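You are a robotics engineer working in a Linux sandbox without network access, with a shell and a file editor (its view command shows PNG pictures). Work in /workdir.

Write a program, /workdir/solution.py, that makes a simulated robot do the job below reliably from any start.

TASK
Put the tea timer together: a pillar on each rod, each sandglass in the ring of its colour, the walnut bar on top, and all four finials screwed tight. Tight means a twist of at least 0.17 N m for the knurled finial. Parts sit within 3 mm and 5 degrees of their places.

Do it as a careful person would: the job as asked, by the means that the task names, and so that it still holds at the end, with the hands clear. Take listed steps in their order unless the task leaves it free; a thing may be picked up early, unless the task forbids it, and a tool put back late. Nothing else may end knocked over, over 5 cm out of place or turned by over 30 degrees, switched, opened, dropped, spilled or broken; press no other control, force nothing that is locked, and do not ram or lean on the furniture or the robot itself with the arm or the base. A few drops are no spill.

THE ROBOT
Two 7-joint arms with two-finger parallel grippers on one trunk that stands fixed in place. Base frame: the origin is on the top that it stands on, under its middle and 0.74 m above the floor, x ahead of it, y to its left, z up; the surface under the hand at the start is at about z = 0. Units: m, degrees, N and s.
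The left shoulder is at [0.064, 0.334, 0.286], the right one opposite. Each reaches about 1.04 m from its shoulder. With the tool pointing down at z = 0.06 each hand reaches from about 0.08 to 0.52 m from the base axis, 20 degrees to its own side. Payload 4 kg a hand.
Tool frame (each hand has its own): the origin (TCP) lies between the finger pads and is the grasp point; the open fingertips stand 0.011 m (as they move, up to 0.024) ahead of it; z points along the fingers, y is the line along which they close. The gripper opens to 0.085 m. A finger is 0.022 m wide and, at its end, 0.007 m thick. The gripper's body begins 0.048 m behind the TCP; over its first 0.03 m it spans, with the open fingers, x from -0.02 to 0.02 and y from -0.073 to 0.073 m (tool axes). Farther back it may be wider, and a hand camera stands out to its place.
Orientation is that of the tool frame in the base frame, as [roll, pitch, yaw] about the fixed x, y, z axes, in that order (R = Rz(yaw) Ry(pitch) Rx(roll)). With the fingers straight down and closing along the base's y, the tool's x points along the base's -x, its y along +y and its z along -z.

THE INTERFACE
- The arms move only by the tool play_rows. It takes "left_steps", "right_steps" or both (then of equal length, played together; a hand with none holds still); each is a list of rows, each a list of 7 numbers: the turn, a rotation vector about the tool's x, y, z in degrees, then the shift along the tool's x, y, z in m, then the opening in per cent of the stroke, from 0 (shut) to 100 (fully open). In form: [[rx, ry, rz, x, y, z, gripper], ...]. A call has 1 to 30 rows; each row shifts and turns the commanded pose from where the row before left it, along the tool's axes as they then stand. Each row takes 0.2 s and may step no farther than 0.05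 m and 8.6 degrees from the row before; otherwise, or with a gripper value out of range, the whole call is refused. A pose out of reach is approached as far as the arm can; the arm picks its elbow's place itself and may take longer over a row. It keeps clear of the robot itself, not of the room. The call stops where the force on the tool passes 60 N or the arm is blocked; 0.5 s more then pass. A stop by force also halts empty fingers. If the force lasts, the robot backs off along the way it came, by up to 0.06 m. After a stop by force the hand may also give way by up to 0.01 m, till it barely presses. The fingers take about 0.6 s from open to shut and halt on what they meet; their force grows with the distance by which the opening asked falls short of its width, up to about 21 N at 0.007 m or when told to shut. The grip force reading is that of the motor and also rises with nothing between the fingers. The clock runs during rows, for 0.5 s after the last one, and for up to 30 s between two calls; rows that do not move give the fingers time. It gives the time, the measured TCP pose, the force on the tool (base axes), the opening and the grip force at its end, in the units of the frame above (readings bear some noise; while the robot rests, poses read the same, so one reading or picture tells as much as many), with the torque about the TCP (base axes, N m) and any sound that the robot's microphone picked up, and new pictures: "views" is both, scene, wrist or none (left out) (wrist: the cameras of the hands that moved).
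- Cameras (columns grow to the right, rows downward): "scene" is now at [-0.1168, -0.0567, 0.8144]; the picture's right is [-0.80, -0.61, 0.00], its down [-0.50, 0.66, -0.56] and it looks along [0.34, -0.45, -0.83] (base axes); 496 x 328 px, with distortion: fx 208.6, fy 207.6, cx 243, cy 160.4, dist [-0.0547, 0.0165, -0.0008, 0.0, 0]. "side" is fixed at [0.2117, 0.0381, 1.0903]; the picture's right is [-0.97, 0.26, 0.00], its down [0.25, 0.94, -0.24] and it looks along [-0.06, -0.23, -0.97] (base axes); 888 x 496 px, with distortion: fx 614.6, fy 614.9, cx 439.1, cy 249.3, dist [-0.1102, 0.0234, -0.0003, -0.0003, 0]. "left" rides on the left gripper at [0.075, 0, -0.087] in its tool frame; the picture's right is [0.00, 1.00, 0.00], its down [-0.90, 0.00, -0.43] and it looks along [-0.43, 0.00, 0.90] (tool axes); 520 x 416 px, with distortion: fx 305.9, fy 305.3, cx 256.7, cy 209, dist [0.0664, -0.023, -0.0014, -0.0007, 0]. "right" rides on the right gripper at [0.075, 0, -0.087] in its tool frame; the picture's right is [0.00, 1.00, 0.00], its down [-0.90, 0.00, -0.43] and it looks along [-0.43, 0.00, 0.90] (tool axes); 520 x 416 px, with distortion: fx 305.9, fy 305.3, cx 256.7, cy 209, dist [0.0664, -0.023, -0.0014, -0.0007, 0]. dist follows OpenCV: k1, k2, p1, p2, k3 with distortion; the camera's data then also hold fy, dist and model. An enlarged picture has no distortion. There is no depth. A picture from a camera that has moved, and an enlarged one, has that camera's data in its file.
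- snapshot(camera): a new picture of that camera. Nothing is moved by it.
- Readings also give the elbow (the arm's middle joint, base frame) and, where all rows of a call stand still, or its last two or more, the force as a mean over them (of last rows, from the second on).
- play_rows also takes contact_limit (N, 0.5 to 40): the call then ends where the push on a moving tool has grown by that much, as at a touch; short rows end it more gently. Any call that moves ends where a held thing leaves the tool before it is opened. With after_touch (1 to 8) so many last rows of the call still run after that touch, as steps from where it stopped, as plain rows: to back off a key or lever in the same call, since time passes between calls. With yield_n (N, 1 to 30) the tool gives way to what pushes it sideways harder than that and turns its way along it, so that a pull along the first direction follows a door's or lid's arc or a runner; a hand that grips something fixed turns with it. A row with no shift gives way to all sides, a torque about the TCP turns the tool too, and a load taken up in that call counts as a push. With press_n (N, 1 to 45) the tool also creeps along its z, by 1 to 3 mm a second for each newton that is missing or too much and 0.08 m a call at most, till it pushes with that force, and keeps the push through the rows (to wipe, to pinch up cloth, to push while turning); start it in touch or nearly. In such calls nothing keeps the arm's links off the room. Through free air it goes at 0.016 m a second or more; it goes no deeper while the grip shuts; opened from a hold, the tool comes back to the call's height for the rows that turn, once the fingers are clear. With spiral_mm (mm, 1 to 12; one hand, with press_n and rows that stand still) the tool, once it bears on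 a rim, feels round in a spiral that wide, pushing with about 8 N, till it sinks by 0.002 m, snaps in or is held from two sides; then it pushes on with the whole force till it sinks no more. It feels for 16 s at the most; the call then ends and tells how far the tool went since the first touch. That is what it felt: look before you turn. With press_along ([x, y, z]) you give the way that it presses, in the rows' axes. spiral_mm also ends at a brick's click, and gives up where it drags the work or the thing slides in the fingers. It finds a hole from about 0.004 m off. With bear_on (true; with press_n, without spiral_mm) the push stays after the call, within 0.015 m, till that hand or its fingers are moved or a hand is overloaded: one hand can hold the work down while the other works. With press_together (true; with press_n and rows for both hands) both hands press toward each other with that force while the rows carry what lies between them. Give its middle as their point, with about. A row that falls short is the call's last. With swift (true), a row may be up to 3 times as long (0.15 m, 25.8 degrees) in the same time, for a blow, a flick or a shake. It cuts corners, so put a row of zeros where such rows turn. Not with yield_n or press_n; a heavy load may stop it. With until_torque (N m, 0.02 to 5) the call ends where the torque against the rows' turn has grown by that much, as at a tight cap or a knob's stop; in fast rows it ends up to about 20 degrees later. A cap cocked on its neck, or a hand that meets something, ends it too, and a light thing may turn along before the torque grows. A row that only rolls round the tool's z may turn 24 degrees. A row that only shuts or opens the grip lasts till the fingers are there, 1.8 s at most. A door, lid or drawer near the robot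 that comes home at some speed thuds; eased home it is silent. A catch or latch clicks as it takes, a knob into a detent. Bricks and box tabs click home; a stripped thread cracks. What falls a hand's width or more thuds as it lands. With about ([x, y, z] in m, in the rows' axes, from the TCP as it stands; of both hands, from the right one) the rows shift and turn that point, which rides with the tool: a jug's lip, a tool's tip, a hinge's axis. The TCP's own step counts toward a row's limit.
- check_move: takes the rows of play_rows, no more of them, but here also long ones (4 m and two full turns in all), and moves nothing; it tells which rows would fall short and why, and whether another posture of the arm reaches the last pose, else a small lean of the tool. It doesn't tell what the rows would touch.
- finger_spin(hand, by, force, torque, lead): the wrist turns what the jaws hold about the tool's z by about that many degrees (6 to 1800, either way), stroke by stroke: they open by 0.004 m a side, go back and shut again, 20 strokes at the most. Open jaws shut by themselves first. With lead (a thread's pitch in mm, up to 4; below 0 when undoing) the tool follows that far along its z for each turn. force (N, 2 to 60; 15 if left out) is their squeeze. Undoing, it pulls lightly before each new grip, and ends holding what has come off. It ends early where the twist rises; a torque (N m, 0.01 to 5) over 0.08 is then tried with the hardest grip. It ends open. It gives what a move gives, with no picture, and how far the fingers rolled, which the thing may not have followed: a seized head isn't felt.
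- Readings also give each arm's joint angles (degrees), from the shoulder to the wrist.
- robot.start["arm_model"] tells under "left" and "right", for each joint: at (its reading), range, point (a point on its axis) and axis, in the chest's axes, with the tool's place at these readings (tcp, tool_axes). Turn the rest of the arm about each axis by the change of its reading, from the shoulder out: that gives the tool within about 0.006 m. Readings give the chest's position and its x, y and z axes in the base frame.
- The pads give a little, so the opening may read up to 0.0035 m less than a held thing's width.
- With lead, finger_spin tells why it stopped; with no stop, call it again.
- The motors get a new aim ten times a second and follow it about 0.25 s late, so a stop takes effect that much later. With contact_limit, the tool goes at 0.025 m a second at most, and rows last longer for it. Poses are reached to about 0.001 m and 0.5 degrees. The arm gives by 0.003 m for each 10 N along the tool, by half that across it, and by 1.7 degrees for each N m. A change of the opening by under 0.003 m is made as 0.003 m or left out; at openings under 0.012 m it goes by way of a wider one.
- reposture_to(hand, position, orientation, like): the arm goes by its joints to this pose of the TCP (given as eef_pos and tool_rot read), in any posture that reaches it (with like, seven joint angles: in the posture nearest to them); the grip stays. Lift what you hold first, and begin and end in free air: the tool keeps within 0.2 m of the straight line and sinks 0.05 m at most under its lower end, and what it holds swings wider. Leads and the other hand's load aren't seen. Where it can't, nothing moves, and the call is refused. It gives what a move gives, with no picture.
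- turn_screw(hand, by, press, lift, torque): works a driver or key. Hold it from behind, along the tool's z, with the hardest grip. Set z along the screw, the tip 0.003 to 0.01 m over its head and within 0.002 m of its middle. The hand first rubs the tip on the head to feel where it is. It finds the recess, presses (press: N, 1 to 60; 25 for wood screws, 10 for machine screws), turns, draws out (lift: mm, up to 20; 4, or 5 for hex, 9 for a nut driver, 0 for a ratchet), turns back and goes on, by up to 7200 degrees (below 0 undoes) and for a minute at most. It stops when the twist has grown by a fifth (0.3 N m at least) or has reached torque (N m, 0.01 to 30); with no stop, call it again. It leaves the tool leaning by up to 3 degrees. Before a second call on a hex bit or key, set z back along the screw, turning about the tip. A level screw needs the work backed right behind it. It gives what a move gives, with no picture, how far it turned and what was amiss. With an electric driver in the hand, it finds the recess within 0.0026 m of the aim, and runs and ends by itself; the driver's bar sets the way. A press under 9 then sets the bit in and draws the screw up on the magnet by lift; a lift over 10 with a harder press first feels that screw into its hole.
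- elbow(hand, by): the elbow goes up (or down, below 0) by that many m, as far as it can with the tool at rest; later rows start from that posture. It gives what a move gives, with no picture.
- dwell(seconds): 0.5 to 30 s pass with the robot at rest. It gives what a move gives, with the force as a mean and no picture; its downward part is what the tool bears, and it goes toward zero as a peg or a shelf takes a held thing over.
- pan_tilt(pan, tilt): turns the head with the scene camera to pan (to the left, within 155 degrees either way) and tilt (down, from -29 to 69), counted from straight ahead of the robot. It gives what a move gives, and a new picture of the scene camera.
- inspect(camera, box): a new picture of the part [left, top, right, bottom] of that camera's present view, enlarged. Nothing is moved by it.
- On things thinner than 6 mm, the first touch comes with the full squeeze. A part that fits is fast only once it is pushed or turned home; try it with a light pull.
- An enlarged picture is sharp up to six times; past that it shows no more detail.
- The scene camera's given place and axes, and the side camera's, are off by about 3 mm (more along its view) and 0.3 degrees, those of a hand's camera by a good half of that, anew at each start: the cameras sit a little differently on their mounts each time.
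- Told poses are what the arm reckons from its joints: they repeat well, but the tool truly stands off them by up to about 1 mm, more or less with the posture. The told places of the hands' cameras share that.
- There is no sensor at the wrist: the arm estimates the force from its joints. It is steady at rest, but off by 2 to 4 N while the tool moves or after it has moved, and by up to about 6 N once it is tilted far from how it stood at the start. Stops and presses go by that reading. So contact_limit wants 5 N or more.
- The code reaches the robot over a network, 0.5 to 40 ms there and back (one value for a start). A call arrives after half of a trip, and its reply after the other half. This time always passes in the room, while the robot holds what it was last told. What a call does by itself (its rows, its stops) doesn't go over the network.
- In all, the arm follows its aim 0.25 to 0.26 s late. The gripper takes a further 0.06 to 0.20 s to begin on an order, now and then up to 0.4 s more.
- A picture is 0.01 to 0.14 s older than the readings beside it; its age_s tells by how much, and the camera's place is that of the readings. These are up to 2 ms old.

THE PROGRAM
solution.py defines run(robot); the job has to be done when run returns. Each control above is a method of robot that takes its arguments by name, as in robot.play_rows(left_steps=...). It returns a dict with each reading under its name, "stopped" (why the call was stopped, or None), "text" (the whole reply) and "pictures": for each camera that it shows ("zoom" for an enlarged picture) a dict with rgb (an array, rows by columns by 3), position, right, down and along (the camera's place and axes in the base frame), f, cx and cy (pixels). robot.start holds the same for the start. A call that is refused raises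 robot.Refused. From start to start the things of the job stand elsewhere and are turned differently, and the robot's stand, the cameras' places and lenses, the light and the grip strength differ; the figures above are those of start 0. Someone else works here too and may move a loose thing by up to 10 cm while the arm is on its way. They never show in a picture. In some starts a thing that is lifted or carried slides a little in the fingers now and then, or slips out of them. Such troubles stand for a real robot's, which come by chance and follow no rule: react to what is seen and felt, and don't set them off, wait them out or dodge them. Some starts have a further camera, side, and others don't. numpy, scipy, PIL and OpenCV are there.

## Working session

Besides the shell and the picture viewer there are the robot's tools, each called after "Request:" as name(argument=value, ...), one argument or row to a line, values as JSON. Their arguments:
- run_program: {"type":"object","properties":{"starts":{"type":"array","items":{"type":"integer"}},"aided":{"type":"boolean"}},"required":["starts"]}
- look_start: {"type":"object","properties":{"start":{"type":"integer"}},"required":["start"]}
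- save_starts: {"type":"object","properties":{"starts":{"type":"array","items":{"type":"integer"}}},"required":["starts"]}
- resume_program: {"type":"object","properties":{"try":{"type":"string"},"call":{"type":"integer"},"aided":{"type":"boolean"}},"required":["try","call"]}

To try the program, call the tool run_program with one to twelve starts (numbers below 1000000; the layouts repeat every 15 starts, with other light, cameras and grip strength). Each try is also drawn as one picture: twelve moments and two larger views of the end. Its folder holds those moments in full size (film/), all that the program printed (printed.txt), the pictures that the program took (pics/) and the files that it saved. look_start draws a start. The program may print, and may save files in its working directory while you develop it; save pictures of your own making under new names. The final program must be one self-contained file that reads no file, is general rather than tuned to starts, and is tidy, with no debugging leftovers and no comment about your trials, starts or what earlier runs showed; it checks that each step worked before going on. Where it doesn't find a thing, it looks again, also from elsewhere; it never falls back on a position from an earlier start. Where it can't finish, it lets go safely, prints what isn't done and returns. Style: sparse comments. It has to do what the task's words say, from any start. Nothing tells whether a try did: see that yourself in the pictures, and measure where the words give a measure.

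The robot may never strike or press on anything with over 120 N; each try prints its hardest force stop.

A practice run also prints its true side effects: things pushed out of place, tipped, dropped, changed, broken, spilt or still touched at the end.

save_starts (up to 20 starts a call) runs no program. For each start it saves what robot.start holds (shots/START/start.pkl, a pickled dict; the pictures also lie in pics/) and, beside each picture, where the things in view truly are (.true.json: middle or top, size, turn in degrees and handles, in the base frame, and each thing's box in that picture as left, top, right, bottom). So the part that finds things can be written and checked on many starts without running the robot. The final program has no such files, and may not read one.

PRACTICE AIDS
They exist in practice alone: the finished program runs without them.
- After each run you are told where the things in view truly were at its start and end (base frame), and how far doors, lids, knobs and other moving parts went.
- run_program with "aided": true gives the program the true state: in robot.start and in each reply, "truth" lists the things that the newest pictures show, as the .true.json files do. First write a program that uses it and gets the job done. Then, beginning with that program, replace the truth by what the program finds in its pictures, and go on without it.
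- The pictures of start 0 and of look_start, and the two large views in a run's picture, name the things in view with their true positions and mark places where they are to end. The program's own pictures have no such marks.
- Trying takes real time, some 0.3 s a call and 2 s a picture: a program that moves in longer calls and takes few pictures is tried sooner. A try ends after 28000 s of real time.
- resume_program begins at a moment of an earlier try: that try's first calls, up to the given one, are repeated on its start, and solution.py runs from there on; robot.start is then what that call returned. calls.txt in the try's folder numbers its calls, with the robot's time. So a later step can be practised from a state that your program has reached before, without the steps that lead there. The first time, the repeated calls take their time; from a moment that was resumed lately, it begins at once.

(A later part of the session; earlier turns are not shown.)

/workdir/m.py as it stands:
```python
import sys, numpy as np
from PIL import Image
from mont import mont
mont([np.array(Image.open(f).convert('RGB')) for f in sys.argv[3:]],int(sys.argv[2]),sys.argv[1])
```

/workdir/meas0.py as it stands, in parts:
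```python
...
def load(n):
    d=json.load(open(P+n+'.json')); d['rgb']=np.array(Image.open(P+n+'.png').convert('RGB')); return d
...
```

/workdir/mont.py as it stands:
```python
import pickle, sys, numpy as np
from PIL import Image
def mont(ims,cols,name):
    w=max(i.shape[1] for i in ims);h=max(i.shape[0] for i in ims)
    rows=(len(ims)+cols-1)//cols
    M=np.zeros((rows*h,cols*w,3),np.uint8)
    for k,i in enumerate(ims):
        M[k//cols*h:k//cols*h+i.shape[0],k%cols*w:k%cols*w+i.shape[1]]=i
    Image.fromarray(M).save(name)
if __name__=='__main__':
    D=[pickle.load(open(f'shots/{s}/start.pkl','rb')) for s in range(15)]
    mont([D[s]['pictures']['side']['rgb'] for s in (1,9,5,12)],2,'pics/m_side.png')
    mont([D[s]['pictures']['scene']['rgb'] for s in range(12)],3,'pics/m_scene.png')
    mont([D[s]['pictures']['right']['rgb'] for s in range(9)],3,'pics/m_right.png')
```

```bash
cd /workdir
cat > ov.py <<'E'
import pickle, numpy as np, cv2
from PIL import Image
from mont import mont
def proj(d,X):
    R=np.array([d['right'],d['down'],d['along']]).T
    c=(np.atleast_2d(X)-d['position'])@R; x,y=c[:,0]/c[:,2],c[:,1]/c[:,2]
    if 'dist' in d:
        k1,k2,p1,p2,k3=d['dist']; r=x*x+y*y; g=1+k1*r+k2*r*r; x,y=x*g,y*g
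    return np.c_[d['cx']+d['f']*x,d['cy']+d.get('fy',d['f'])*y],d['f']/c[:,2]
def ray(d,u,v):
    R=np.array([d['right'],d['down'],d['along']]).T
    K=np.array([[d['f'],0,d['cx']],[0,d['fy'],d['cy']],[0,0,1]])
    x=cv2.undistortPoints(np.array([[[u,v]]],float),K,np.array(d['dist']))[0,0]
    r=R@[x[0],x[1],1]; return d['position'],r/np.linalg.norm(r)
if __name__=='__main__':
    D={s:pickle.load(open(f'shots/{s}/start.pkl','rb')) for s in range(15)}
    for s in D: print(s,D[s]['pictures']['side']['position'],end='; ')
    def at_y0(s,u,v):
        p,r=ray(D[s]['pictures']['side'],u,v); return (p-r*p[1]/r[1]).round(3)
    print()
    print('s12',[at_y0(12,*x) for x in ((1492-888,758-496),(1600-888,655-496),(1750-888,515-496),(1468-888,786-496),(1530-888,720-496))])
    print('s5',[at_y0(5,*x) for x in ((540,840-496),(700,755-496),(830,693-496),(510,845-496),(585,835-496))])
    print('s9',[at_y0(9,*x) for x in ((1352-888,297),(1450-888,262),(1520-888,235),(1322-888,288),(1392-888,305))])
E
python3 ov.py; ls runs/006_start1/pics | grep png | tr '\n' ' '; python3 m.py pics/a.png 3 runs/006_start1/pics/01[0-2]_right.png runs/006_start1/pics/019_zoom.png
```

```text
0 [0.2117 0.0381 1.0903]; 1 [0.0549 0.0964 1.2038]; 2 [ 0.267  -0.0402  1.1289]; 3 [ 0.483  -0.2244  1.0863]; 4 [0.2775 0.1279 1.0341]; 5 [0.2288 0.1045 1.115 ]; 6 [0.216  0.0852 1.0798]; 7 [ 0.178  -0.0831  1.1463]; 8 [-0.1904 -0.0466  1.5027]; 9 [0.0098 0.1809 1.1783]; 10 [ 0.2171 -0.073   1.1273]; 11 [0.3304 0.2343 1.1234]; 12 [ 0.3344 -0.0764  1.1326]; 13 [0.4186 0.2435 1.1048]; 14 [0.2019 0.0342 1.0999]; 
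s12 [array([-0.004,  0.   ,  0.085]), array([-0.146,  0.   ,  0.328]), array([-0.236,  0.   ,  0.586]), array([0.068, 0.   , 0.105]), array([-0.074,  0.   ,  0.154])]
s5 [array([-0.001,  0.   ,  0.084]), array([-0.087,  0.   ,  0.593]), array([-0.14 ,  0.   ,  0.736]), array([0.066, 0.   , 0.113]), array([-0.127,  0.   , -0.023])]
s9 [array([0.001, 0.   , 0.073]), array([-0.106,  0.   ,  0.532]), array([-0.141,  0.   ,  0.69 ]), array([0.068, 0.   , 0.09 ]), array([-0.083,  0.   ,  0.1  ])]
000_left.png 000_right.png 000_scene.png 000_side.png 011_right.png 013_right.png 013_scene.png 015_right.png 023_zoom.png 024_zoom.png 025_zoom.png Traceback (most recent call last):
  File "/workdir/m.py", line 4, in <module>
    mont([np.array(Image.open(f).convert('RGB')) for f in sys.argv[3:]],int(sys.argv[2]),sys.argv[1])
                   ~~~~~~~~~~^^^
    fp = builtins.open(filename, "rb")
FileNotFoundError: [Errno 2] No such file or directory: 'runs/006_start1/pics/019_zoom.png'
```

View /workdir/pics/a.png

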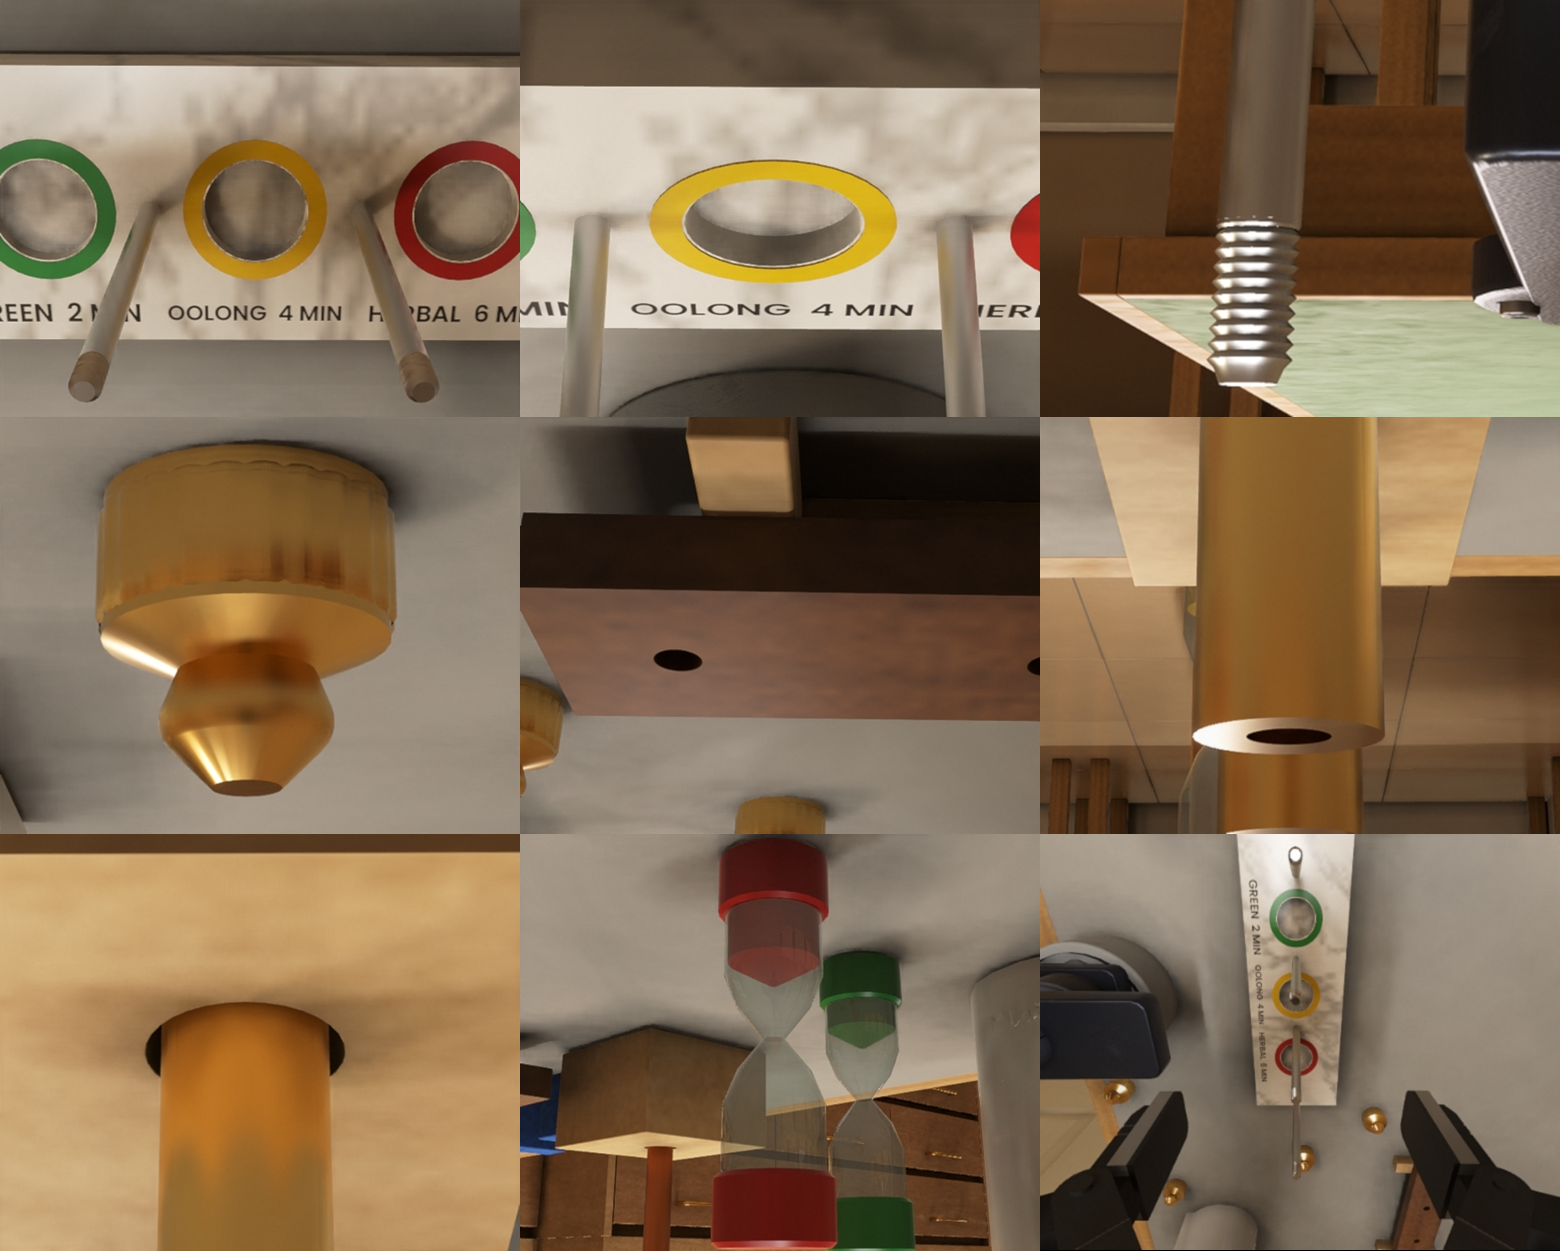

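```bash
cd /workdir; P=runs/006_start1/pics; python3 m.py pics/a.png 2 $P/013_right.png $P/015_right.png $P/011_right.png $P/023_zoom.png
```

```text
(no output)
```

View /workdir/pics/a.png

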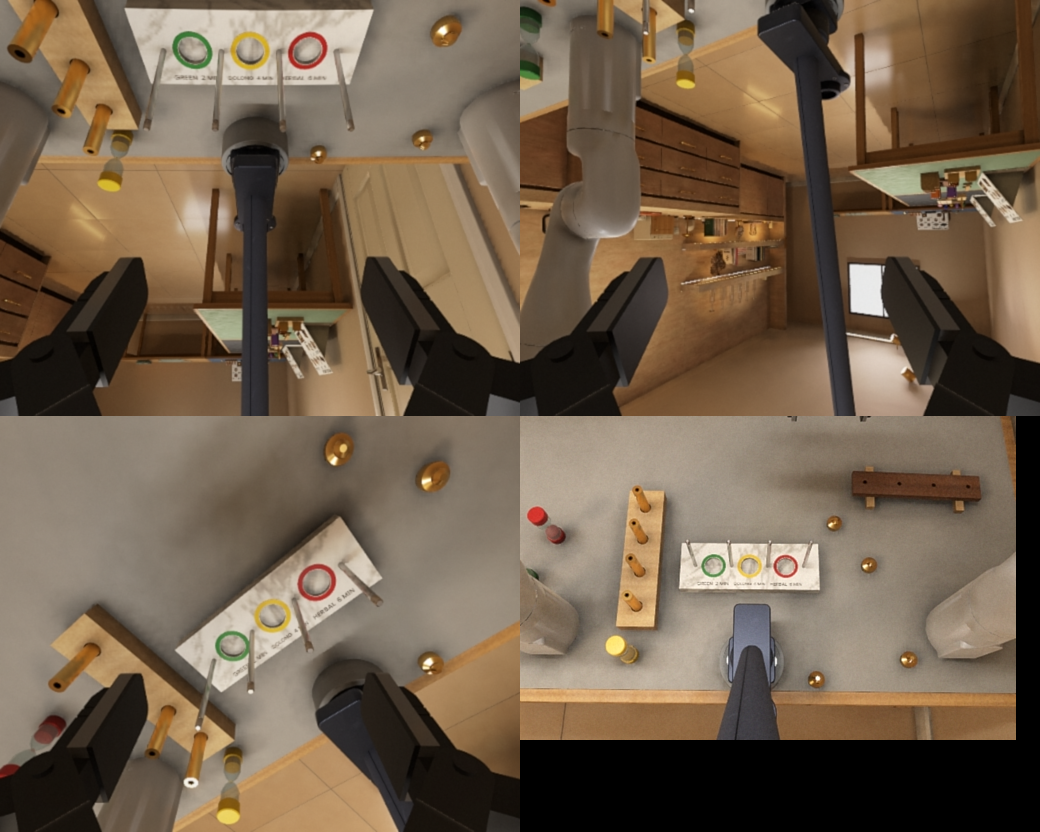

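```bash
cd /workdir
mkdir -p src; cat > src/a_base.py <<'E'
"""Assembles the tea timer: pillars, sandglasses, top bar and finials, by sight and touch."""
from dataclasses import dataclass, field

import cv2
import numpy as np
from scipy import ndimage
from scipy.optimize import least_squares, linear_sum_assignment
from scipy.spatial import ConvexHull
from scipy.spatial.transform import Rotation

UP = np.array([0.0, 0.0, 1.0])

# The parts' measures in m. A part's frame lies in the middle of its foot, with z along its axis.
SLAB = (0.230, 0.080, 0.024)
RODS = (-0.090, -0.030, 0.030, 0.090)
ROD_TIP = 0.134
RINGS = {"green": -0.060, "yellow": 0.0, "red": 0.060}
RING_RADIUS, SEAT_RADIUS, SEAT_DEPTH = 0.0204, 0.01475, 0.006
HOLDER = (0.240, 0.060, 0.032)
SOCKETS, SOCKET_FLOOR = (-0.087, -0.029, 0.029, 0.087), 0.012
BAR, BAR_HOLE, BAR_REST = (0.222, 0.044, 0.013), 0.00375, 0.014
WIDTH = {"pillar": 0.016, "glass": 0.028, "bar": BAR[1], "finial": 0.025}
HEIGHT = {"pillar": 0.086, "glass": 0.095, "bar": BAR[2], "finial": 0.026}
CAP, DRUM, BORE = 0.014, 0.012, 0.0036
BAR_SEAT = SLAB[2] + HEIGHT["pillar"]
FINIAL_SEAT = BAR_SEAT + BAR[2]

STROKE = 0.085
CARRY_LEVEL = 0.158


class Trouble(Exception):
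    """A step did not work out."""


def unit(v):
    return v / np.maximum(np.linalg.norm(v, axis=-1, keepdims=True), 1e-12)


def wrap(angle, period=2 * np.pi):
    return (angle + period / 2) % period - period / 2


def turn(axis, angle):
    """Rotation matrices about x, y or z (0, 1, 2) for any array of angles."""
    angle = np.asarray(angle, float)
    i, j = (axis + 1) % 3, (axis + 2) % 3
    rot = np.zeros(angle.shape + (3, 3))
    rot[..., axis, axis] = 1
    rot[..., i, i] = rot[..., j, j] = np.cos(angle)
    rot[..., j, i] = np.sin(angle)
    rot[..., i, j] = -np.sin(angle)
    return rot


def frame(origin=(0, 0, 0), rot=np.eye(3)):
    origin = np.asarray(origin, float)
    pose = np.zeros(np.broadcast_shapes(origin.shape[:-1], rot.shape[:-2]) + (4, 4))
    pose[..., :3, :3], pose[..., :3, 3], pose[..., 3, 3] = rot, origin, 1
    return pose


def inverse(pose):
    rot = np.swapaxes(pose[..., :3, :3], -1, -2)
    return frame(-(rot @ pose[..., :3, 3:])[..., 0], rot)


def apply(pose, points):
    return np.asarray(points, float) @ np.swapaxes(pose[..., :3, :3], -1, -2) + (
        pose[..., None, :3, 3] if np.ndim(points) > 1 else pose[..., :3, 3])


def shifted(pose, by):
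    return frame(pose[..., :3, 3] + by, pose[..., :3, :3])


def nudge(step):
    """The pose change for a shift and a rotation vector."""
    return frame(step[:3], Rotation.from_rotvec(step[3:6]).as_matrix())


def heading(pose):
    return np.arctan2(pose[1, 0], pose[0, 0])


def tool_axes(yaw, lean=0.0):
    """Fingers down, the camera's side toward yaw, and the wrist leaning that way by lean."""
    return turn(2, yaw) @ turn(1, lean) @ turn(0, np.pi)


def fingertips(gap):
    """How far the fingertips stand ahead of the TCP."""
    return -0.0327 + 0.0571 * np.sqrt(1 - (gap / 0.1142 - 0.085) ** 2)


@dataclass(eq=False)
class Thing:
    kind: str
    pose: np.ndarray
    colour: str = ""
    score: float = 0.0

    @property
    def at(self):
        return self.pose[:3, 3]

    @property
    def middle(self):
        return self.at + self.pose[:3, 2] * HEIGHT.get(self.kind, 0) / 2

    @property
    def upright(self):
        return self.pose[2, 2] > 0.9

    @property
    def name(self):
        return {"glass": self.colour + " sandglass", "bar": "walnut bar"}.get(self.kind, self.kind)
E
cat > src/b_arm.py <<'E'


# ---------------------------------------------------------------- bodies and kinematics

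def box(pose, size, foot=0.0):
    return inverse(pose @ frame((0, 0, foot + size[2] / 2))), np.array(size) / 2


def cylinder(pose, radius, height, foot=0.0):
    return inverse(pose @ frame((0, 0, foot + height / 2))), np.array([radius, height / 2])


def solids_of(thing):
    pose = thing.pose
    if thing.kind == "base":
        return [box(pose, SLAB)] + [cylinder(pose @ frame((x, 0, 0)), 0.003, ROD_TIP) for x in RODS]
    if thing.kind == "holder":
        return [box(pose, HOLDER)]
    if thing.kind == "rest":
        return [box(pose @ frame((x, 0, 0)), (0.016, 0.08, BAR_REST)) for x in (-0.078, 0.078)]
    if thing.kind == "bar":
        return [box(pose, BAR)]
    return [cylinder(pose, WIDTH[thing.kind] / 2, HEIGHT[thing.kind])]


def solid_distance(solid, points):
    into, half = solid
    local = points @ into[:3, :3].T + into[:3, 3]
    if len(half) == 2:
        local = np.stack([np.hypot(local[..., 0], local[..., 1]), local[..., 2]], -1)
    out = np.abs(local) - half
    return np.linalg.norm(np.maximum(out, 0), axis=-1) + np.minimum(out.max(-1), 0)


def balls_along(start, end, radius, count):
    points = np.linspace(start, end, count, axis=-2)
    return np.concatenate([points, np.full(points.shape[:-1] + (1,), radius)], -1)


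def moved_balls(pose, balls):
    points = apply(pose, balls[:, :3])
    return np.concatenate([points, np.broadcast_to(balls[:, 3:], points.shape[:-1] + (1,))], -1)


def ball_distance(balls, others):
    """The least gap between each set of balls and one other set."""
    a, b = balls[..., :3], others[:, :3]
    square = (a * a).sum(-1)[..., None] - 2 * a @ b.T + (b * b).sum(-1)
    return (np.sqrt(np.maximum(square, 0)) - others[:, 3] - balls[..., 3:]).min((-1, -2))


def hand_balls(gap):
    """The gripper, its camera and the wrist as balls (x, y, z, radius) in the tool frame."""
    tip, balls = fingertips(gap), []
    for side in (-1, 1):
        balls += [(x, side * (gap / 2 + 0.004), tip - z, 0.0045)
                  for x in (-0.007, 0.007) for z in (0.004, 0.012, 0.021)]
        balls += [(0, side * (gap / 2 + 0.012), tip - z, 0.013) for z in (0.034, 0.050)]
        balls += [(0, side * (0.042 + gap * 0.13), -0.066, 0.021), (0, side * 0.02, -0.068, 0.020),
                  (0, side * 0.025, -0.105, 0.038)]
    balls += [(0.078, 0, -0.097, 0.027), (0.05, 0, -0.125, 0.02), (0.045, 0, -0.172, 0.04),
              (0, 0, -0.15, 0.044), (0, 0, -0.205, 0.042), (0, 0, -0.26, 0.042)]
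    return np.array(balls)


def load_balls(kind):
    radius, height = WIDTH[kind] / 2, HEIGHT[kind]
    if kind == "bar":
        return np.concatenate([balls_along((-0.104, y, 0.0065), (0.104, y, 0.0065), 0.008, 13)
                               for y in (-0.015, 0.015)])
    return balls_along((0, 0, radius), (0, 0, height - radius), radius, 1 if kind == "finial" else 6)


TRUNK_SOLIDS = [cylinder(frame(), 0.052, 0.05), box(frame((-0.022, 0, 0)), (0.184, 0.058, 0.07), 0.035)]
MAST = np.concatenate([balls_along((0, 0, 0.10), (-0.15, 0, 0.73), 0.024, 24),
                       [(-0.16, 0, 0.82, 0.11)]])


class Arm:
    """Kinematics with the elbow upright over the line from the shoulder to the wrist."""

    def __init__(self, name, start):
        self.name = name
        model = start["arm_model"][name]
        points, axes = np.array(model["point"]), unit(np.array(model["axis"]))
        zero, stretched, directions = frame(), [], []
        for point, axis, angle in zip(points, axes, np.radians(model["at"])):
            stretched.append(apply(zero, point))
            directions.append(zero[:3, :3] @ axis)
            rot = Rotation.from_rotvec(-angle * axis).as_matrix()
            zero = zero @ frame(point - rot @ point, rot)
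        heights = [stretched[i][2] for i in (1, 3, 5)] + [apply(zero, model["tcp"])[2]]
        self.upper, self.fore, self.hand = np.diff(heights)
        self.shoulder = np.array(start["chest position"]) + [*stretched[0][:2], heights[0]]
        self.signs = np.sign([d[1 if i % 2 else 2] for i, d in enumerate(directions)])
        self.limits = np.sort(np.radians(model["range"]) * self.signs[:, None], axis=1)
        self.column = balls_along(self.shoulder * [1, 1, 0], self.shoulder, 0.051, 13)

    def joints(self, reading):
        return np.radians(reading[self.name + "_joint angles"]) * self.signs

    def solve(self, poses):
        """Joint angles for tool poses, and how far they stay from their limits."""
        wrist = poses[..., :3, 3] - self.hand * poses[..., :3, 2] - self.shoulder
        out = np.hypot(wrist[..., 0], wrist[..., 1])
        bend = (out ** 2 + wrist[..., 2] ** 2 - self.upper ** 2 - self.fore ** 2) / (2 * self.upper * self.fore)
        q = np.zeros(poses.shape[:-2] + (7,))
        q[..., 0] = np.arctan2(wrist[..., 1], wrist[..., 0])
        q[..., 3] = np.arccos(np.clip(bend, -1, 1))
        q[..., 1] = np.arctan2(out, wrist[..., 2]) - np.arctan2(
            self.fore * np.sin(q[..., 3]), self.upper + self.fore * np.cos(q[..., 3]))
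        rest = turn(1, -q[..., 1] - q[..., 3]) @ turn(2, -q[..., 0]) @ poses[..., :3, :3] @ turn(2, np.pi)
        q[..., 4] = wrap(np.arctan2(rest[..., 1, 2], rest[..., 0, 2]), np.pi)
        rest = turn(2, -q[..., 4]) @ rest
        q[..., 5] = np.arctan2(rest[..., 0, 2], rest[..., 2, 2])
        q[..., 6] = np.arctan2(rest[..., 1, 0], rest[..., 1, 1])
        return q, self.slack(q)

    def slack(self, q):
        room = np.minimum(q - self.limits[:, 0], self.limits[:, 1] - q)
        room[..., 6] -= np.radians(15)
        return np.minimum(room.min(-1), (q[..., 3] - np.radians(16)) / 2)

    def forward(self, q):
        """The elbow's and wrist's places and the tool's pose."""
        rot = turn(2, q[..., 0]) @ turn(1, q[..., 1])
        elbow = self.shoulder + self.upper * rot[..., 2]
        rot = rot @ turn(2, q[..., 2]) @ turn(1, q[..., 3])
        wrist = elbow + self.fore * rot[..., 2]
        rot = rot @ turn(2, q[..., 4]) @ turn(1, q[..., 5]) @ turn(2, q[..., 6] + np.pi)
        return elbow, wrist, frame(wrist + self.hand * rot[..., 2], rot)

    def body(self, q, hand):
        """Balls of the upper arm, the forearm and the hand."""
        elbow, wrist, tool = self.forward(q)
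        shoulder = np.broadcast_to(self.shoulder, elbow.shape)
        return (balls_along(shoulder, elbow, 0.054, 10), balls_along(elbow, wrist, 0.05, 8),
                moved_balls(tool, hand))
E
cat > src/c_plan.py <<'E'


# ---------------------------------------------------------------- planning

YAWS = np.radians(np.arange(0, 360, 15))
LEANS = np.radians([0, -10, 10, -20, 20, -30, 30, -40, 40, -50, -60])
PAD_DEPTH = {"pillar": 0.013, "glass": 0.007, "bar": 0.001, "finial": 0.020}


def open_gap(kind):
    return WIDTH[kind] + (0.022 if kind == "bar" else 0.018)


def shortfall(value, wanted):
    """A cost that grows as a margin shrinks, and is endless where there is none."""
    return np.where(value > 0, np.maximum(1 - value / wanted, 0) ** 2, np.inf)


@dataclass
class Stop:
    """Tool poses from the free air above the things down to a grasp or a set-down."""
    poses: np.ndarray
    cost: float


@dataclass
class Transfer:
    arm: Arm
    grasp: np.ndarray
    pick: Stop
    place: Stop
    cost: float


class Space:
    """What the arms must keep clear of: the robot, the things and whatever lies beyond them."""

    def __init__(self, arms, start):
        self.arms = arms
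        self.things = []
        self.clutter = np.zeros((0, 4))
        self.known = [MAST] + [arm.column + [0, 0, 0, 0.02] for arm in arms]
        self.known += [np.concatenate(arm.body(arm.joints(start), hand_balls(STROKE))) for arm in arms]
        self.random = np.random.default_rng(0)
        self.widen([])

    def widen(self, things):
        """The arms stay over the ground that they and the job's things are known to take up."""
        self.known += [np.array([(*thing.middle, 0.13)]) for thing in things]
        balls = np.concatenate(self.known)
        sides = np.linspace(0, 2 * np.pi, 32, endpoint=False)
        self.normals = np.stack([np.cos(sides), np.sin(sides)])
        self.bounds = (balls[:, :2] @ self.normals + balls[:, 3:]).max(0) + 0.02

    def other(self, arm):
        return self.arms[1 - self.arms.index(arm)]

    def solids(self, without=()):
        return [solid for thing in self.things if thing not in without for solid in solids_of(thing)]

    @staticmethod
    def thing_gap(balls, solids):
        gap = np.ones(balls.shape[:-2])
        low, high = balls[..., :3].reshape(-1, 3).min(0), balls[..., :3].reshape(-1, 3).max(0)
        for solid in solids:
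            middle = inverse(solid[0])[:3, 3]
            if np.linalg.norm(middle - np.clip(middle, low, high)) < np.linalg.norm(solid[1]) + 0.07:
                gap = np.minimum(gap, (solid_distance(solid, balls[..., :3]) - balls[..., 3]).min(-1))
        return gap

    def robot_gap(self, arm, q, hand):
        """The gap to the robot's fixed parts, to the arm itself and to the bounds."""
        upper, fore, hand = arm.body(q, hand)
        whole = np.concatenate([upper[..., 2:, :], fore, hand], -2)
        gap = ball_distance(whole, np.concatenate([MAST, self.other(arm).column]))
        gap = np.minimum(gap, ball_distance(hand, arm.column))
        gap = np.minimum(gap, self.thing_gap(hand, TRUNK_SOLIDS))
        own = np.linalg.norm(hand[..., :, None, :3] - upper[..., None, 1:7, :3], axis=-1)
        gap = np.minimum(gap, (own - hand[..., 3:] - upper[..., None, 1:7, 3]).min((-1, -2)))
        return np.minimum(gap, (self.bounds - whole[..., :2] @ self.normals - whole[..., 3:]).min((-1, -2)))

    def pose_cost(self, arm, poses, gap, solids, load=None):
        """The cost of each row of tool poses; load is the held thing's balls in the tool frame."""
        q, slack = arm.solve(poses)
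        cost = 3 * shortfall(slack.min(-1) - np.radians(1), np.radians(7))
        cost[np.abs(np.diff(q, axis=-2)).max((-1, -2), initial=0) > np.radians(50)] = np.inf
        live = np.isfinite(cost)
        if not live.any():
            return cost
        q, poses, hand = q[live], poses[live], hand_balls(gap)
        balls = moved_balls(poses, hand)
        floor = (balls[..., hand[:, 3] > 0.015, 2] - hand[hand[:, 3] > 0.015, 3]).min(-1)
        extra = 6 * shortfall(np.minimum(self.thing_gap(balls, solids), floor).min(-1) - 0.001, 0.014)
        whole = hand if load is None else np.concatenate([hand, load])
        extra += 6 * shortfall(self.robot_gap(arm, q, whole).min(-1) - 0.004, 0.035)
        extra += 2 * shortfall(np.abs(q[..., 5]).min(-1) + 1e-3, np.radians(25))
        extra += 0.15 * (q[..., 6] ** 2).max(-1) / np.pi
        if len(self.clutter):
            extra += 3 * shortfall(np.maximum(ball_distance(balls, self.clutter).min(-1), 1e-3), 0.02)
        cost[live] += extra
        return cost

    def stops(self, arm, kind, tools, grasp, solids, straight):
        """The ways down to tool poses: upright over the last stretch, else along the tool's axis."""
        load = moved_balls(grasp, load_balls(kind))
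        part = moved_balls(tools, load)
        lowest = np.minimum((part[..., 2] - part[..., 3]).min(-1), tools[:, 2, 3] - 0.026)
        rise = np.maximum(CARRY_LEVEL - lowest, 0.02)[:, None] * [1, 0.7, 0.4, 0.2, 0]
        back = tools[:, None, :3, 2] / np.minimum(tools[:, None, 2:3, 2], -0.6) * [1, 1, 0]
        ways, costs = [], []
        for slant in (0.0, 0.6):
            sideways = slant * np.maximum(rise - straight, 0)[..., None] * back
            poses = shifted(tools[:, None], rise[..., None] * UP + sideways)
            cost = self.pose_cost(arm, poses, open_gap(kind), solids, load) + slant
            if slant:
                gaps = self.thing_gap(moved_balls(poses, load), solids)
                cost += 3 * shortfall(np.where(rise > straight, gaps, 1).min(-1) - 0.006, 0.02)
            ways.append(poses)
            costs.append(cost)
        best = np.argmin(costs, 0)
        return sorted((Stop(ways[k][i], costs[k][i]) for i, k in enumerate(best) if np.isfinite(costs[k][i])),
                      key=lambda stop: stop.cost)

    @staticmethod
    def spins(kind, pose):
        """The poses of a thing that look the same as this one and can be gripped level."""
        if kind == "bar":
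            return pose @ frame(rot=turn(2, np.array([0, np.pi])))
        if pose[2, 2] > 0.9:
            return frame(pose[:3, 3], turn(2, YAWS))
        across = unit(np.cross(UP, pose[:3, 2]))
        level = frame(pose[:3, 3], np.stack([np.cross(across, pose[:3, 2]), across, pose[:3, 2]], 1))
        return level @ frame(rot=turn(2, np.array([0, np.pi])))

    @staticmethod
    def grasp(thing, spin, lean, along):
        """The thing's pose in the tool frame for one way of gripping it."""
        kind = thing.kind
        axes, tip = tool_axes(0, lean), fingertips(WIDTH[kind])
        pads = np.array([along, 0, HEIGHT[kind] - PAD_DEPTH[kind]])
        tool = spin @ frame(pads - axes[:, 2] * (tip - 0.019), axes)
        corners = apply(tool, [(x, 0, tip) for x in (-0.011, 0.011)])
        lift = (0.006 if kind == "bar" else 0.0018) - corners[:, 2].min()
        if lift > 0:
            share = 0.5 + 0.5 * min(abs(tool[2, 0]) / 0.85, 1)
            low = corners[np.argsort(corners[:, 2])].T @ [share, 1 - share]
            tool = shifted(tool, (apply(spin, pads) - low) * [1, 1, 0] + lift * UP)
        return inverse(tool) @ spin

    def picks(self, arm, thing, lean, along=0.0):
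        """Pairs of a grasp and the ways to take the thing with it."""
        spins = self.spins(thing.kind, thing.pose)
        solids = self.solids([thing])
        straight = SOCKET_FLOOR + 0.025 if thing.kind == "pillar" else 0.02
        found = []
        for group in [spins] if thing.upright else spins[:, None]:
            grasp = self.grasp(thing, group[0], lean, along)
            tools = group @ inverse(grasp)
            if tools[0, 2, 2] < -0.48:
                found.append((grasp, self.stops(arm, thing.kind, tools, grasp, solids, straight)))
        return [(grasp, stops) for grasp, stops in found if stops]

    def places(self, arm, thing, grasp, goal, spinning=False):
        """The ways to set a held thing down at the goal; spinning also needs room to screw it."""
        tools = self.spins(thing.kind, goal) @ inverse(grasp)
        solids = self.solids([thing])
        stops = self.stops(arm, thing.kind, tools, grasp, solids, 1.0)
        if spinning and stops:
            sweep = frame(rot=turn(2, np.radians(np.linspace(-60, 60, 9))))
            poses = np.array([stop.poses[-1] for stop in stops])[:, None] @ sweep
            costs = self.pose_cost(arm, poses, open_gap(thing.kind), solids)
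            stops = [Stop(stop.poses, stop.cost + cost) for stop, cost in zip(stops, costs) if np.isfinite(cost)]
        return sorted(stops, key=lambda stop: stop.cost)

    def transfers(self, thing, goals, spinning=False, banned=()):
        """For each goal, the cheapest way to bring the thing there in one grip, or None."""
        best = [None] * len(goals)
        for lean in LEANS[:1] if spinning else LEANS:
            for along in (0.0, -0.02, 0.02) if thing.kind == "bar" else (0.0,):
                price = (lean / np.radians(25)) ** 2 + 0.3 * (lean != 0) + 25 * abs(along)
                for arm in self.arms:
                    wanted = [i for i, plan in enumerate(best) if plan is None or plan.cost > price]
                    for grasp, picks in self.picks(arm, thing, lean, along) if wanted else []:
                        picks = [stop for stop in picks if not is_among(arm, stop, banned)]
                        for i in wanted if picks else []:
                            places = self.places(arm, thing, grasp, goals[i], spinning)
                            places = [stop for stop in places if not is_among(arm, stop, banned)]
                            if places:
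                                cost = price + picks[0].cost + places[0].cost
                                if best[i] is None or cost < best[i].cost:
                                    best[i] = Transfer(arm, grasp, picks[0], places[0], cost)
        return best

    def path_gap(self, arm, path, hand, solids, others):
        """The least margin along joint moves through the path's postures."""
        legs = [np.linspace(a, b, 2 + int(np.abs(b - a)[:6].max() / 0.04 + abs(b[6] - a[6]) / 0.2))
                for a, b in zip(path, path[1:])]
        q = np.concatenate(legs)
        body = arm.body(q, hand)
        gap = np.minimum(self.robot_gap(arm, q, hand), self.thing_gap(body[2], solids))
        gap = np.minimum(gap, ball_distance(np.concatenate(body, -2), others) - 0.005)
        lowest = (body[2][..., 2] - body[2][..., 3]).min(-1)
        gap = np.minimum(gap, lowest - min(lowest[0], lowest[-1], CARRY_LEVEL) + 0.025)
        if len(self.clutter):
            gap = np.minimum(gap, np.maximum(ball_distance(body[2], self.clutter), 0.004))
        return gap.min(), min(gap[0], gap[-1])

    def route(self, arm, start, end, hand, solids, others):
        """Postures that lead from start to end with room to spare, or None."""
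        def tries():
            yield [start, end]
            ends = arm.forward(np.array([start, end]))[2]
            for lift in (0.04, 0.09):
                raised, slack = arm.solve(shifted(ends, lift * UP))
                a, b = [[q] if room > 0 else [] for q, room in zip(raised, slack)]
                yield from ([start, *a, end], [start, *b, end], [start, *a, *b, end])
            for k in range(160):
                shares = np.sort(self.random.uniform(0, 1, 1 + k % 2))[:, None]
                spread = np.array([0.25, 0.25, 0, 0.3, 0.1, 0.3, 0.7]) * (0.3 + k / 130)
                vias = start + shares * (end - start) + self.random.normal(size=(len(shares), 7)) * spread
                if arm.slack(vias).min() > 0:
                    yield [start, *vias, end]

        best, widest = None, 0.003
        for path in tries():
            gap, at_ends = self.path_gap(arm, path, hand, solids, others)
            if gap >= min(0.018, at_ends - 0.003) and gap > -0.005:
                return path
            if gap > widest:
                best, widest = path, gap
        return best

    def parkings(self, arm, now, avoid):
        """Postures that leave room for the balls to avoid, the best first."""
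        shapes = np.radians([(12, 92, 76), (0, 100, 80), (-15, 105, 90), (28, 70, 82), (-28, 110, 98)])
        q = np.array([(yaw, a, 0, b, 0, c, roll) for yaw in np.radians(np.arange(-120, 121, 10))
                      for a, b, c in shapes for roll in (np.clip(now[6], -2.3, 2.3), 0.0)])
        hand = hand_balls(STROKE)
        room = self.robot_gap(arm, q, hand)
        q, room = q[room > 0.005], room[room > 0.005]
        gap = np.array([ball_distance(balls, avoid) for balls in np.concatenate(arm.body(q, hand), -2)])
        cost = 8 * shortfall(gap - 0.003, 0.07) + 2 * shortfall(room, 0.04) + 0.3 * np.abs(q - now).max(-1)
        return [q[i] for i in np.argsort(cost)[:8] if np.isfinite(cost[i])]


def is_among(arm, stop, banned):
    return any(arm is other and np.allclose(stop.poses[-1], pose, atol=0.03) for other, pose in banned)
E
cat > tplan.py <<'E'
import pickle, json, glob, time, sys
src=''.join(open(f).read() for f in ['src/a_base.py','src/b_arm.py','src/c_plan.py']); exec(src)
def truth(s):
    T={}
    for f in glob.glob(f'shots/{s}/pics/*.true.json'):
        for t in json.load(open(f))['things']: T[(t['name'],tuple(t['centre']))]=t
    out=[]
    for t in T.values():
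        n=t['name']; p=frame((*t['centre'][:2],t['foot_top_z'][0]),turn(2,np.radians(t['yaw'])))
        if n=='brass pillar': out.append(Thing('pillar',p))
        elif 'sandglass' in n: out.append(Thing('glass',p,n.split()[0]))
        elif 'finial' in n: out.append(Thing('finial',p))
        elif 'top bar' in n: out.append(Thing('bar',p)); out.append(Thing('rest',shifted(p,-0.014*UP)))
    P=[t for t in out if t.kind=='pillar']
    out.append(Thing('holder',frame(np.mean([t.at for t in P],0)*[1,1,0],P[0].pose[:3,:3]@turn(2,np.pi/2))))
    b={1:(.16,.005,-90),8:(.16,.005,-90),11:(.16,.005,-90),13:(.16,.005,-90),9:(.16,-.095,-90)}.get(s%15,(.251,-.308,-45))
    out.append(Thing('base',frame((b[0],b[1],0),turn(2,np.radians(b[2])))))
    return out
def desc(p):
    if p is None: return '-'
    t=p.pick.poses[-1]; return f"{p.arm.name[0]}{np.degrees(np.arcsin(t[2,0]))*-1:.0f}:{p.cost:.1f}"
if __name__=='__main__':
  for s in range(15):
    st=pickle.load(open(f'shots/{s}/start.pkl','rb')); arms=[Arm(h,st) for h in('left','right')]
    S=Space(arms,st); S.things=truth(s); S.widen(S.things); base=S.things[-1].pose
    t0=time.time(); print('start',s)
    for kind in ('pillar','glass','bar','finial'):
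        line=[]
        ts=[t for t in S.things if t.kind==kind]
        for t in ts:
            goals={'pillar':[base@frame((x,0,SLAB[2])) for x in RODS],'glass':[base@frame((RINGS.get(t.colour,0),0,0.018))],'bar':[base@frame((0,0,BAR_SEAT))],'finial':[base@frame((x,0,FINIAL_SEAT)) for x in RODS]}[kind]
            pl=S.transfers(t,goals,kind=='finial')
            txt=' '.join(map(desc,pl))
            if all(p is None for p in pl) : txt+=' relay '+desc(S.transfers(t,[base@frame((0.0,0.13,0))])[0])
            line.append(txt)
        for i,t in enumerate(ts):
            t.pose={'pillar':base@frame((RODS[i],0,SLAB[2])),'glass':base@frame((RINGS.get(t.colour,0),0,0.018)),'bar':base@frame((0,0,BAR_SEAT)),'finial':t.pose}[kind]
        print('  ',kind,' | '.join(line))
    print('   t',round(time.time()-t0,1))
E
python3 tplan.py
```

```text
start 0
   pillar l10:1.3 l10:1.3 l10:1.5 l20:1.6 | l-0:0.2 l-0:0.2 l-10:0.7 r20:1.0 | l-0:0.1 l-0:0.1 r10:0.6 r10:0.6 | l-0:0.1 l-0:0.1 r10:0.6 r-0:0.1
   glass l-0:0.0 | l-10:0.6 | r10:0.7
   bar r10:0.9
   finial - - r-0:9.0 r-0:8.2 | - - r-0:8.9 r-0:8.1 | - - r-0:12.7 r-0:11.9 | - - r-0:8.9 r-0:8.1
   t 1.3
start 1
   pillar r-0:0.2 r-0:0.2 r-0:0.2 r-0:0.5 | r-0:0.1 r-0:0.1 r-0:0.1 r-0:0.4 | r-0:0.1 r-0:0.1 r-0:0.1 r-0:0.4 | r-0:0.1 r-0:0.1 r-0:0.1 r-0:0.4
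   glass l40:3.6 | r-0:0.2 | r10:0.7
   bar l-0:0.0
   finial l-0:13.7 l-0:13.7 l-0:13.6 l-0:13.6 | - - - - relay l10:1.4 | l-0:8.0 l-0:8.0 l-0:8.0 l-0:8.0 | l-0:8.0 l-0:8.0 l-0:8.0 l-0:8.0
   t 1.3
start 2
   pillar l-0:0.3 l-0:0.3 l-10:0.7 l-20:1.1 | l-0:0.1 l-0:0.1 l-10:0.6 r10:1.0 | l-0:0.1 l-0:0.1 r10:0.6 r-0:0.5 | l-0:0.1 l-0:0.1 r10:0.6 r-0:0.1
   glass l-0:0.1 | l10:3.3 | r-0:2.6
   bar r10:1.0
   finial - - r-0:9.6 r-0:8.8 | - - r-0:8.9 r-0:8.1 | - - r-0:9.0 r-0:8.2 | - - r-0:9.7 r-0:8.9
   t 1.3
start 3
   pillar l-0:0.4 l-0:0.4 l-10:0.6 l-20:1.1 | l-0:0.2 l-0:0.2 l-10:0.6 r20:1.0 | l-0:0.1 l-0:0.1 r10:0.6 r10:0.6 | l-0:0.1 l-0:0.1 r10:0.6 r-0:0.1
   glass l-0:0.0 | l-10:0.5 | r10:0.6
   bar r10:1.0
   finial - - r-0:11.8 r-0:11.0 | - - r-0:8.9 r-0:8.1 | - - r-0:9.4 r-0:8.6 | - - r-0:8.9 r-0:8.1
   t 1.4
start 4
   pillar l-0:0.1 l-0:0.1 l-10:0.6 r20:1.0 | l-0:0.1 l-0:0.1 r10:0.6 r10:0.6 | l-0:0.1 l-0:0.1 r10:0.6 r-0:0.1 | l-0:0.1 l-0:0.1 r10:0.6 r-0:0.1
   glass l-0:2.9 | l-10:0.5 | l20:1.8
   bar r10:1.0
   finial - - r-0:10.4 r-0:9.6 | - - r-0:8.9 r-0:8.1 | - - r-0:9.0 r-0:8.2 | - - r-0:8.9 r-0:8.1
   t 1.4
start 5
   pillar l-0:0.1 l-0:0.1 l-10:0.6 r10:0.9 | l-0:0.1 l-0:0.1 r10:0.6 r-0:0.3 | l-0:0.1 l-0:0.1 r10:0.6 r-0:0.1 | l-0:0.1 l-0:0.1 r10:0.6 r-0:0.1
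   glass l-0:0.0 | l10:1.0 | r10:0.6
   bar r10:1.0
   finial - - r-0:9.0 r-0:8.2 | - - r-0:8.8 r-0:8.1 | - - r-0:9.1 r-0:8.3 | - - r-0:8.8 r-0:8.1
   t 1.2
start 6
   pillar l-0:0.3 l-0:0.3 l-10:0.7 l-20:1.1 | l-0:0.1 l-0:0.1 l-10:0.6 r10:0.9 | l-0:0.1 l-0:0.1 r10:0.6 r-0:0.4 | l-0:0.1 l-0:0.1 r10:0.6 r-0:0.1
   glass l-0:2.4 | r20:1.0 | l20:2.3
   bar r10:1.1
   finial - - r-0:9.1 r-0:8.3 | - - r-0:10.1 r-0:9.3 | - - r-0:11.4 r-0:10.6 | - - r-0:8.9 r-0:8.1
   t 1.4
start 7
   pillar l-0:0.1 l-0:0.1 l-10:0.6 l-20:1.1 | l-0:0.1 l-0:0.1 l-10:0.6 r10:0.6 | l-0:0.1 l-0:0.1 r10:0.6 r-0:0.1 | l-0:0.1 l-0:0.1 r10:0.6 r-0:0.1
   glass - relay - | l-10:0.5 | l20:1.7
   bar r10:1.5
   finial - - - - relay r20:0.9 | - - r-0:8.9 r-0:8.1 | - - r-0:9.0 r-0:8.2 | - - r-0:9.4 r-0:8.6
   t 1.5
start 8
   pillar r-0:0.4 r-0:0.4 r-0:0.4 r-0:0.7 | r-0:0.1 r-0:0.1 r-0:0.1 r-0:0.4 | r-0:0.1 r-0:0.1 r-0:0.1 r-0:0.4 | r-0:0.1 r-0:0.1 r-0:0.1 r-0:0.4
   glass l-0:0.0 | r10:3.8 | r10:0.8
   bar l-0:0.0
   finial l-0:13.3 l-0:13.3 l-0:13.3 l-0:13.3 | l-0:8.2 l-0:8.2 l-0:8.2 l-0:8.2 | l-0:8.1 l-0:8.1 l-0:8.1 l-0:8.0 | l-0:9.4 l-0:9.4 l-0:9.4 l-0:9.4
   t 0.9
start 9
   pillar r-0:0.2 r-0:0.2 r10:0.6 r20:1.0 | r-0:0.1 r-0:0.1 r10:0.6 l20:1.0 | r-0:0.1 r-0:0.1 r10:0.6 l10:0.6 | r-0:0.1 r-0:0.1 l10:0.6 l10:0.6
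   glass l-0:0.0 | r20:3.1 | r20:1.0
   bar l-0:0.0
   finial l-0:8.3 l-0:8.3 l-0:8.3 l-0:8.9 | - - - - relay l10:6.2 | - - - - relay r40:9.7 | - - - - relay l20:10.9
   t 2.1
start 10
   pillar l-0:0.2 l-0:0.2 l-10:0.7 l-20:1.1 | l-0:0.1 l-0:0.1 r10:0.6 r10:0.6 | l-0:0.1 l-0:0.1 r10:0.6 r-0:0.1 | l-0:0.1 l-0:0.1 r10:0.6 r-0:0.1
   glass l-0:0.5 | l-10:0.8 | r10:0.7
   bar r-10:1.3
   finial - - r-0:9.5 r-0:8.7 | - - r-0:9.9 r-0:9.1 | - - r-0:8.9 r-0:8.1 | - - r-0:9.0 r-0:8.2
   t 1.1
start 11
   pillar r-0:0.4 r-0:0.4 r-0:0.4 r-0:0.7 | r-0:0.1 r-0:0.1 r-0:0.1 r-0:0.4 | r-0:0.1 r-0:0.1 r-0:0.1 r-0:0.4 | r-0:0.1 r-0:0.1 r-0:0.1 r-0:0.4
   glass r-0:0.0 | r10:0.6 | r-0:0.0
   bar l-0:0.0
   finial l-0:8.0 l-0:8.0 l-0:8.0 l-0:8.0 | l-0:8.2 l-0:8.2 l-0:8.2 l-0:8.2 | l-0:8.0 l-0:8.0 l-0:8.0 l-0:8.0 | l-0:10.6 l-0:10.6 l-0:10.6 l-0:10.6
   t 1.0
start 12
   pillar l-0:0.3 l-0:0.3 l-10:0.7 l-20:1.1 | l-0:0.1 l-0:0.1 l-10:0.6 r10:0.9 | l-0:0.1 l-0:0.1 r10:0.6 r-0:0.3 | l-0:0.1 l-0:0.1 r10:0.6 r-0:0.1
   glass l-0:0.1 | l-10:0.5 | r10:0.5
   bar r-10:1.4
   finial - - r-0:9.1 r-0:8.3 | - - r-0:8.9 r-0:8.1 | - - r-0:9.3 r-0:8.5 | - - r-0:9.6 r-0:8.9
   t 1.0
start 13
   pillar r-0:0.2 r-0:0.2 r-0:0.2 r-0:0.5 | r-0:0.1 r-0:0.1 r-0:0.1 r-0:0.4 | r-0:0.1 r-0:0.1 r-0:0.1 r-0:0.4 | r-0:0.1 r-0:0.1 r-0:0.1 r-0:0.4
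   glass r-0:0.0 | r10:0.6 | r10:0.9
   bar l-0:0.5
   finial l-0:8.3 l-0:8.3 l-0:8.3 l-0:8.3 | - - - - relay l20:4.1 | l-0:11.7 l-0:11.7 l-0:11.7 l-0:11.7 | - - - - relay l20:3.5
   t 1.4
start 14
   pillar l-0:0.1 l-0:0.1 l-10:0.6 r20:1.0 | l-0:0.1 l-0:0.1 r10:0.6 r10:0.6 | l-0:0.1 l-0:0.1 r10:0.6 r-0:0.1 | l-0:0.1 l-0:0.1 r10:0.6 r-0:0.1
   glass l-0:1.4 | l-10:0.6 | r10:0.6
   bar r10:1.5
   finial - - r-0:9.8 r-0:9.0 | - - r-0:8.9 r-0:8.1 | - - r-0:9.1 r-0:8.3 | - - r-0:8.9 r-0:8.1
   t 1.2
```

```bash
cd /workdir; cat > tri.py <<'E'
import json, numpy as np
def L(f):
    d=json.load(open(f)); return d
def ray(d,u,v):
    import cv2
    R=np.array([d['right'],d['down'],d['along']]).T
    K=np.array([[d['f'],0,d['cx']],[0,d.get('fy',d['f']),d['cy']],[0,0,1]])
    x=cv2.undistortPoints(np.array([[[u,v]]],float),K,np.array(d.get('dist',[0,0,0,0,0.])))[0,0]
    r=R@[x[0],x[1],1]; return np.array(d['position']),r/np.linalg.norm(r)
def tri(*obs):
    A=np.zeros((3,3));b=np.zeros(3)
    for f,u,v in obs:
        p,r=ray(L(f),u,v);M=np.eye(3)-np.outer(r,r);A+=M;b+=M@p
    return np.linalg.solve(A,b).round(4)
if __name__=='__main__':
    a='runs/003_start1/pics/001_zoom.json';b='runs/006_start1/pics/023_zoom.json';c='runs/006_start1/pics/013_right.json'
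    print(tri((a,565,256),(b,232,188),(c,254,167)))
    p,r=ray(L(a),572,211);print(p+r*(0.1-p[2])/r[2]);p,r=ray(L(a),556,301);print(p+r*(0.1-p[2])/r[2])
    p,r=ray(L(c),254,155);print(p+r*(0.064-p[0])/r[0])
E
python3 tri.py
python3 - <<'E'
import re
s=open('/workdir/src/c_plan.py').read()
s=s.replace("""        whole = hand if load is None else np.concatenate([hand, load])
        extra += 6 * shortfall(self.robot_gap(arm, q, whole).min(-1) - 0.004, 0.035)
""","""        extra += 6 * shortfall(self.robot_gap(arm, q, hand).min(-1) - 0.002, 0.035)
        if load is not None:
            gaps = self.robot_gap(arm, q, load)
            extra += 3 * shortfall(gaps.min(-1) + np.maximum(0.003 - gaps[:, -1], 0), 0.01)
""")
s=s.replace("""        solids = self.solids([thing])
        stops = self.stops(arm, thing.kind, tools, grasp, solids, 1.0)""","""        solids = self.solids([thing] + [bar for bar in self.things if spinning and bar.kind == "bar"])
        stops = self.stops(arm, thing.kind, tools, grasp, solids, 1.0)""")
open('/workdir/src/c_plan.py','w').write(s)
E
python3 tplan.py | grep -E "relay|start (1|7|9)$" 
```

```text
[0.0706 0.001  0.1077]
[ 0.0677194  -0.02785118  0.1       ]
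[0.0676949 0.0236002 0.1      ]
[0.064      0.00387322 0.08259725]
start 1
   finial l-0:5.9 l-0:5.9 l-0:5.9 l-0:5.9 | - - - - relay l10:1.2 | l-0:0.2 l-0:0.2 l-0:0.1 l-0:0.1 | l-0:0.2 l-0:0.2 l-0:0.1 l-0:0.1
start 7
   finial - - - - relay r20:0.9 | - - r-0:1.0 r-0:0.2 | - - r-0:1.1 r-0:0.3 | - - r-0:1.5 r-0:0.7
start 9
   finial l-0:0.3 l-0:0.3 l-0:0.3 l-0:0.6 | - - - - relay l10:5.6 | - - - - relay r40:9.2 | - - - - relay l20:10.4
   finial l-0:0.3 l-0:0.3 l-0:0.3 l-0:0.3 | - - - - relay l20:3.6 | l-0:3.3 l-0:3.3 l-0:3.3 l-0:3.3 | - - - - relay l20:3.2
```

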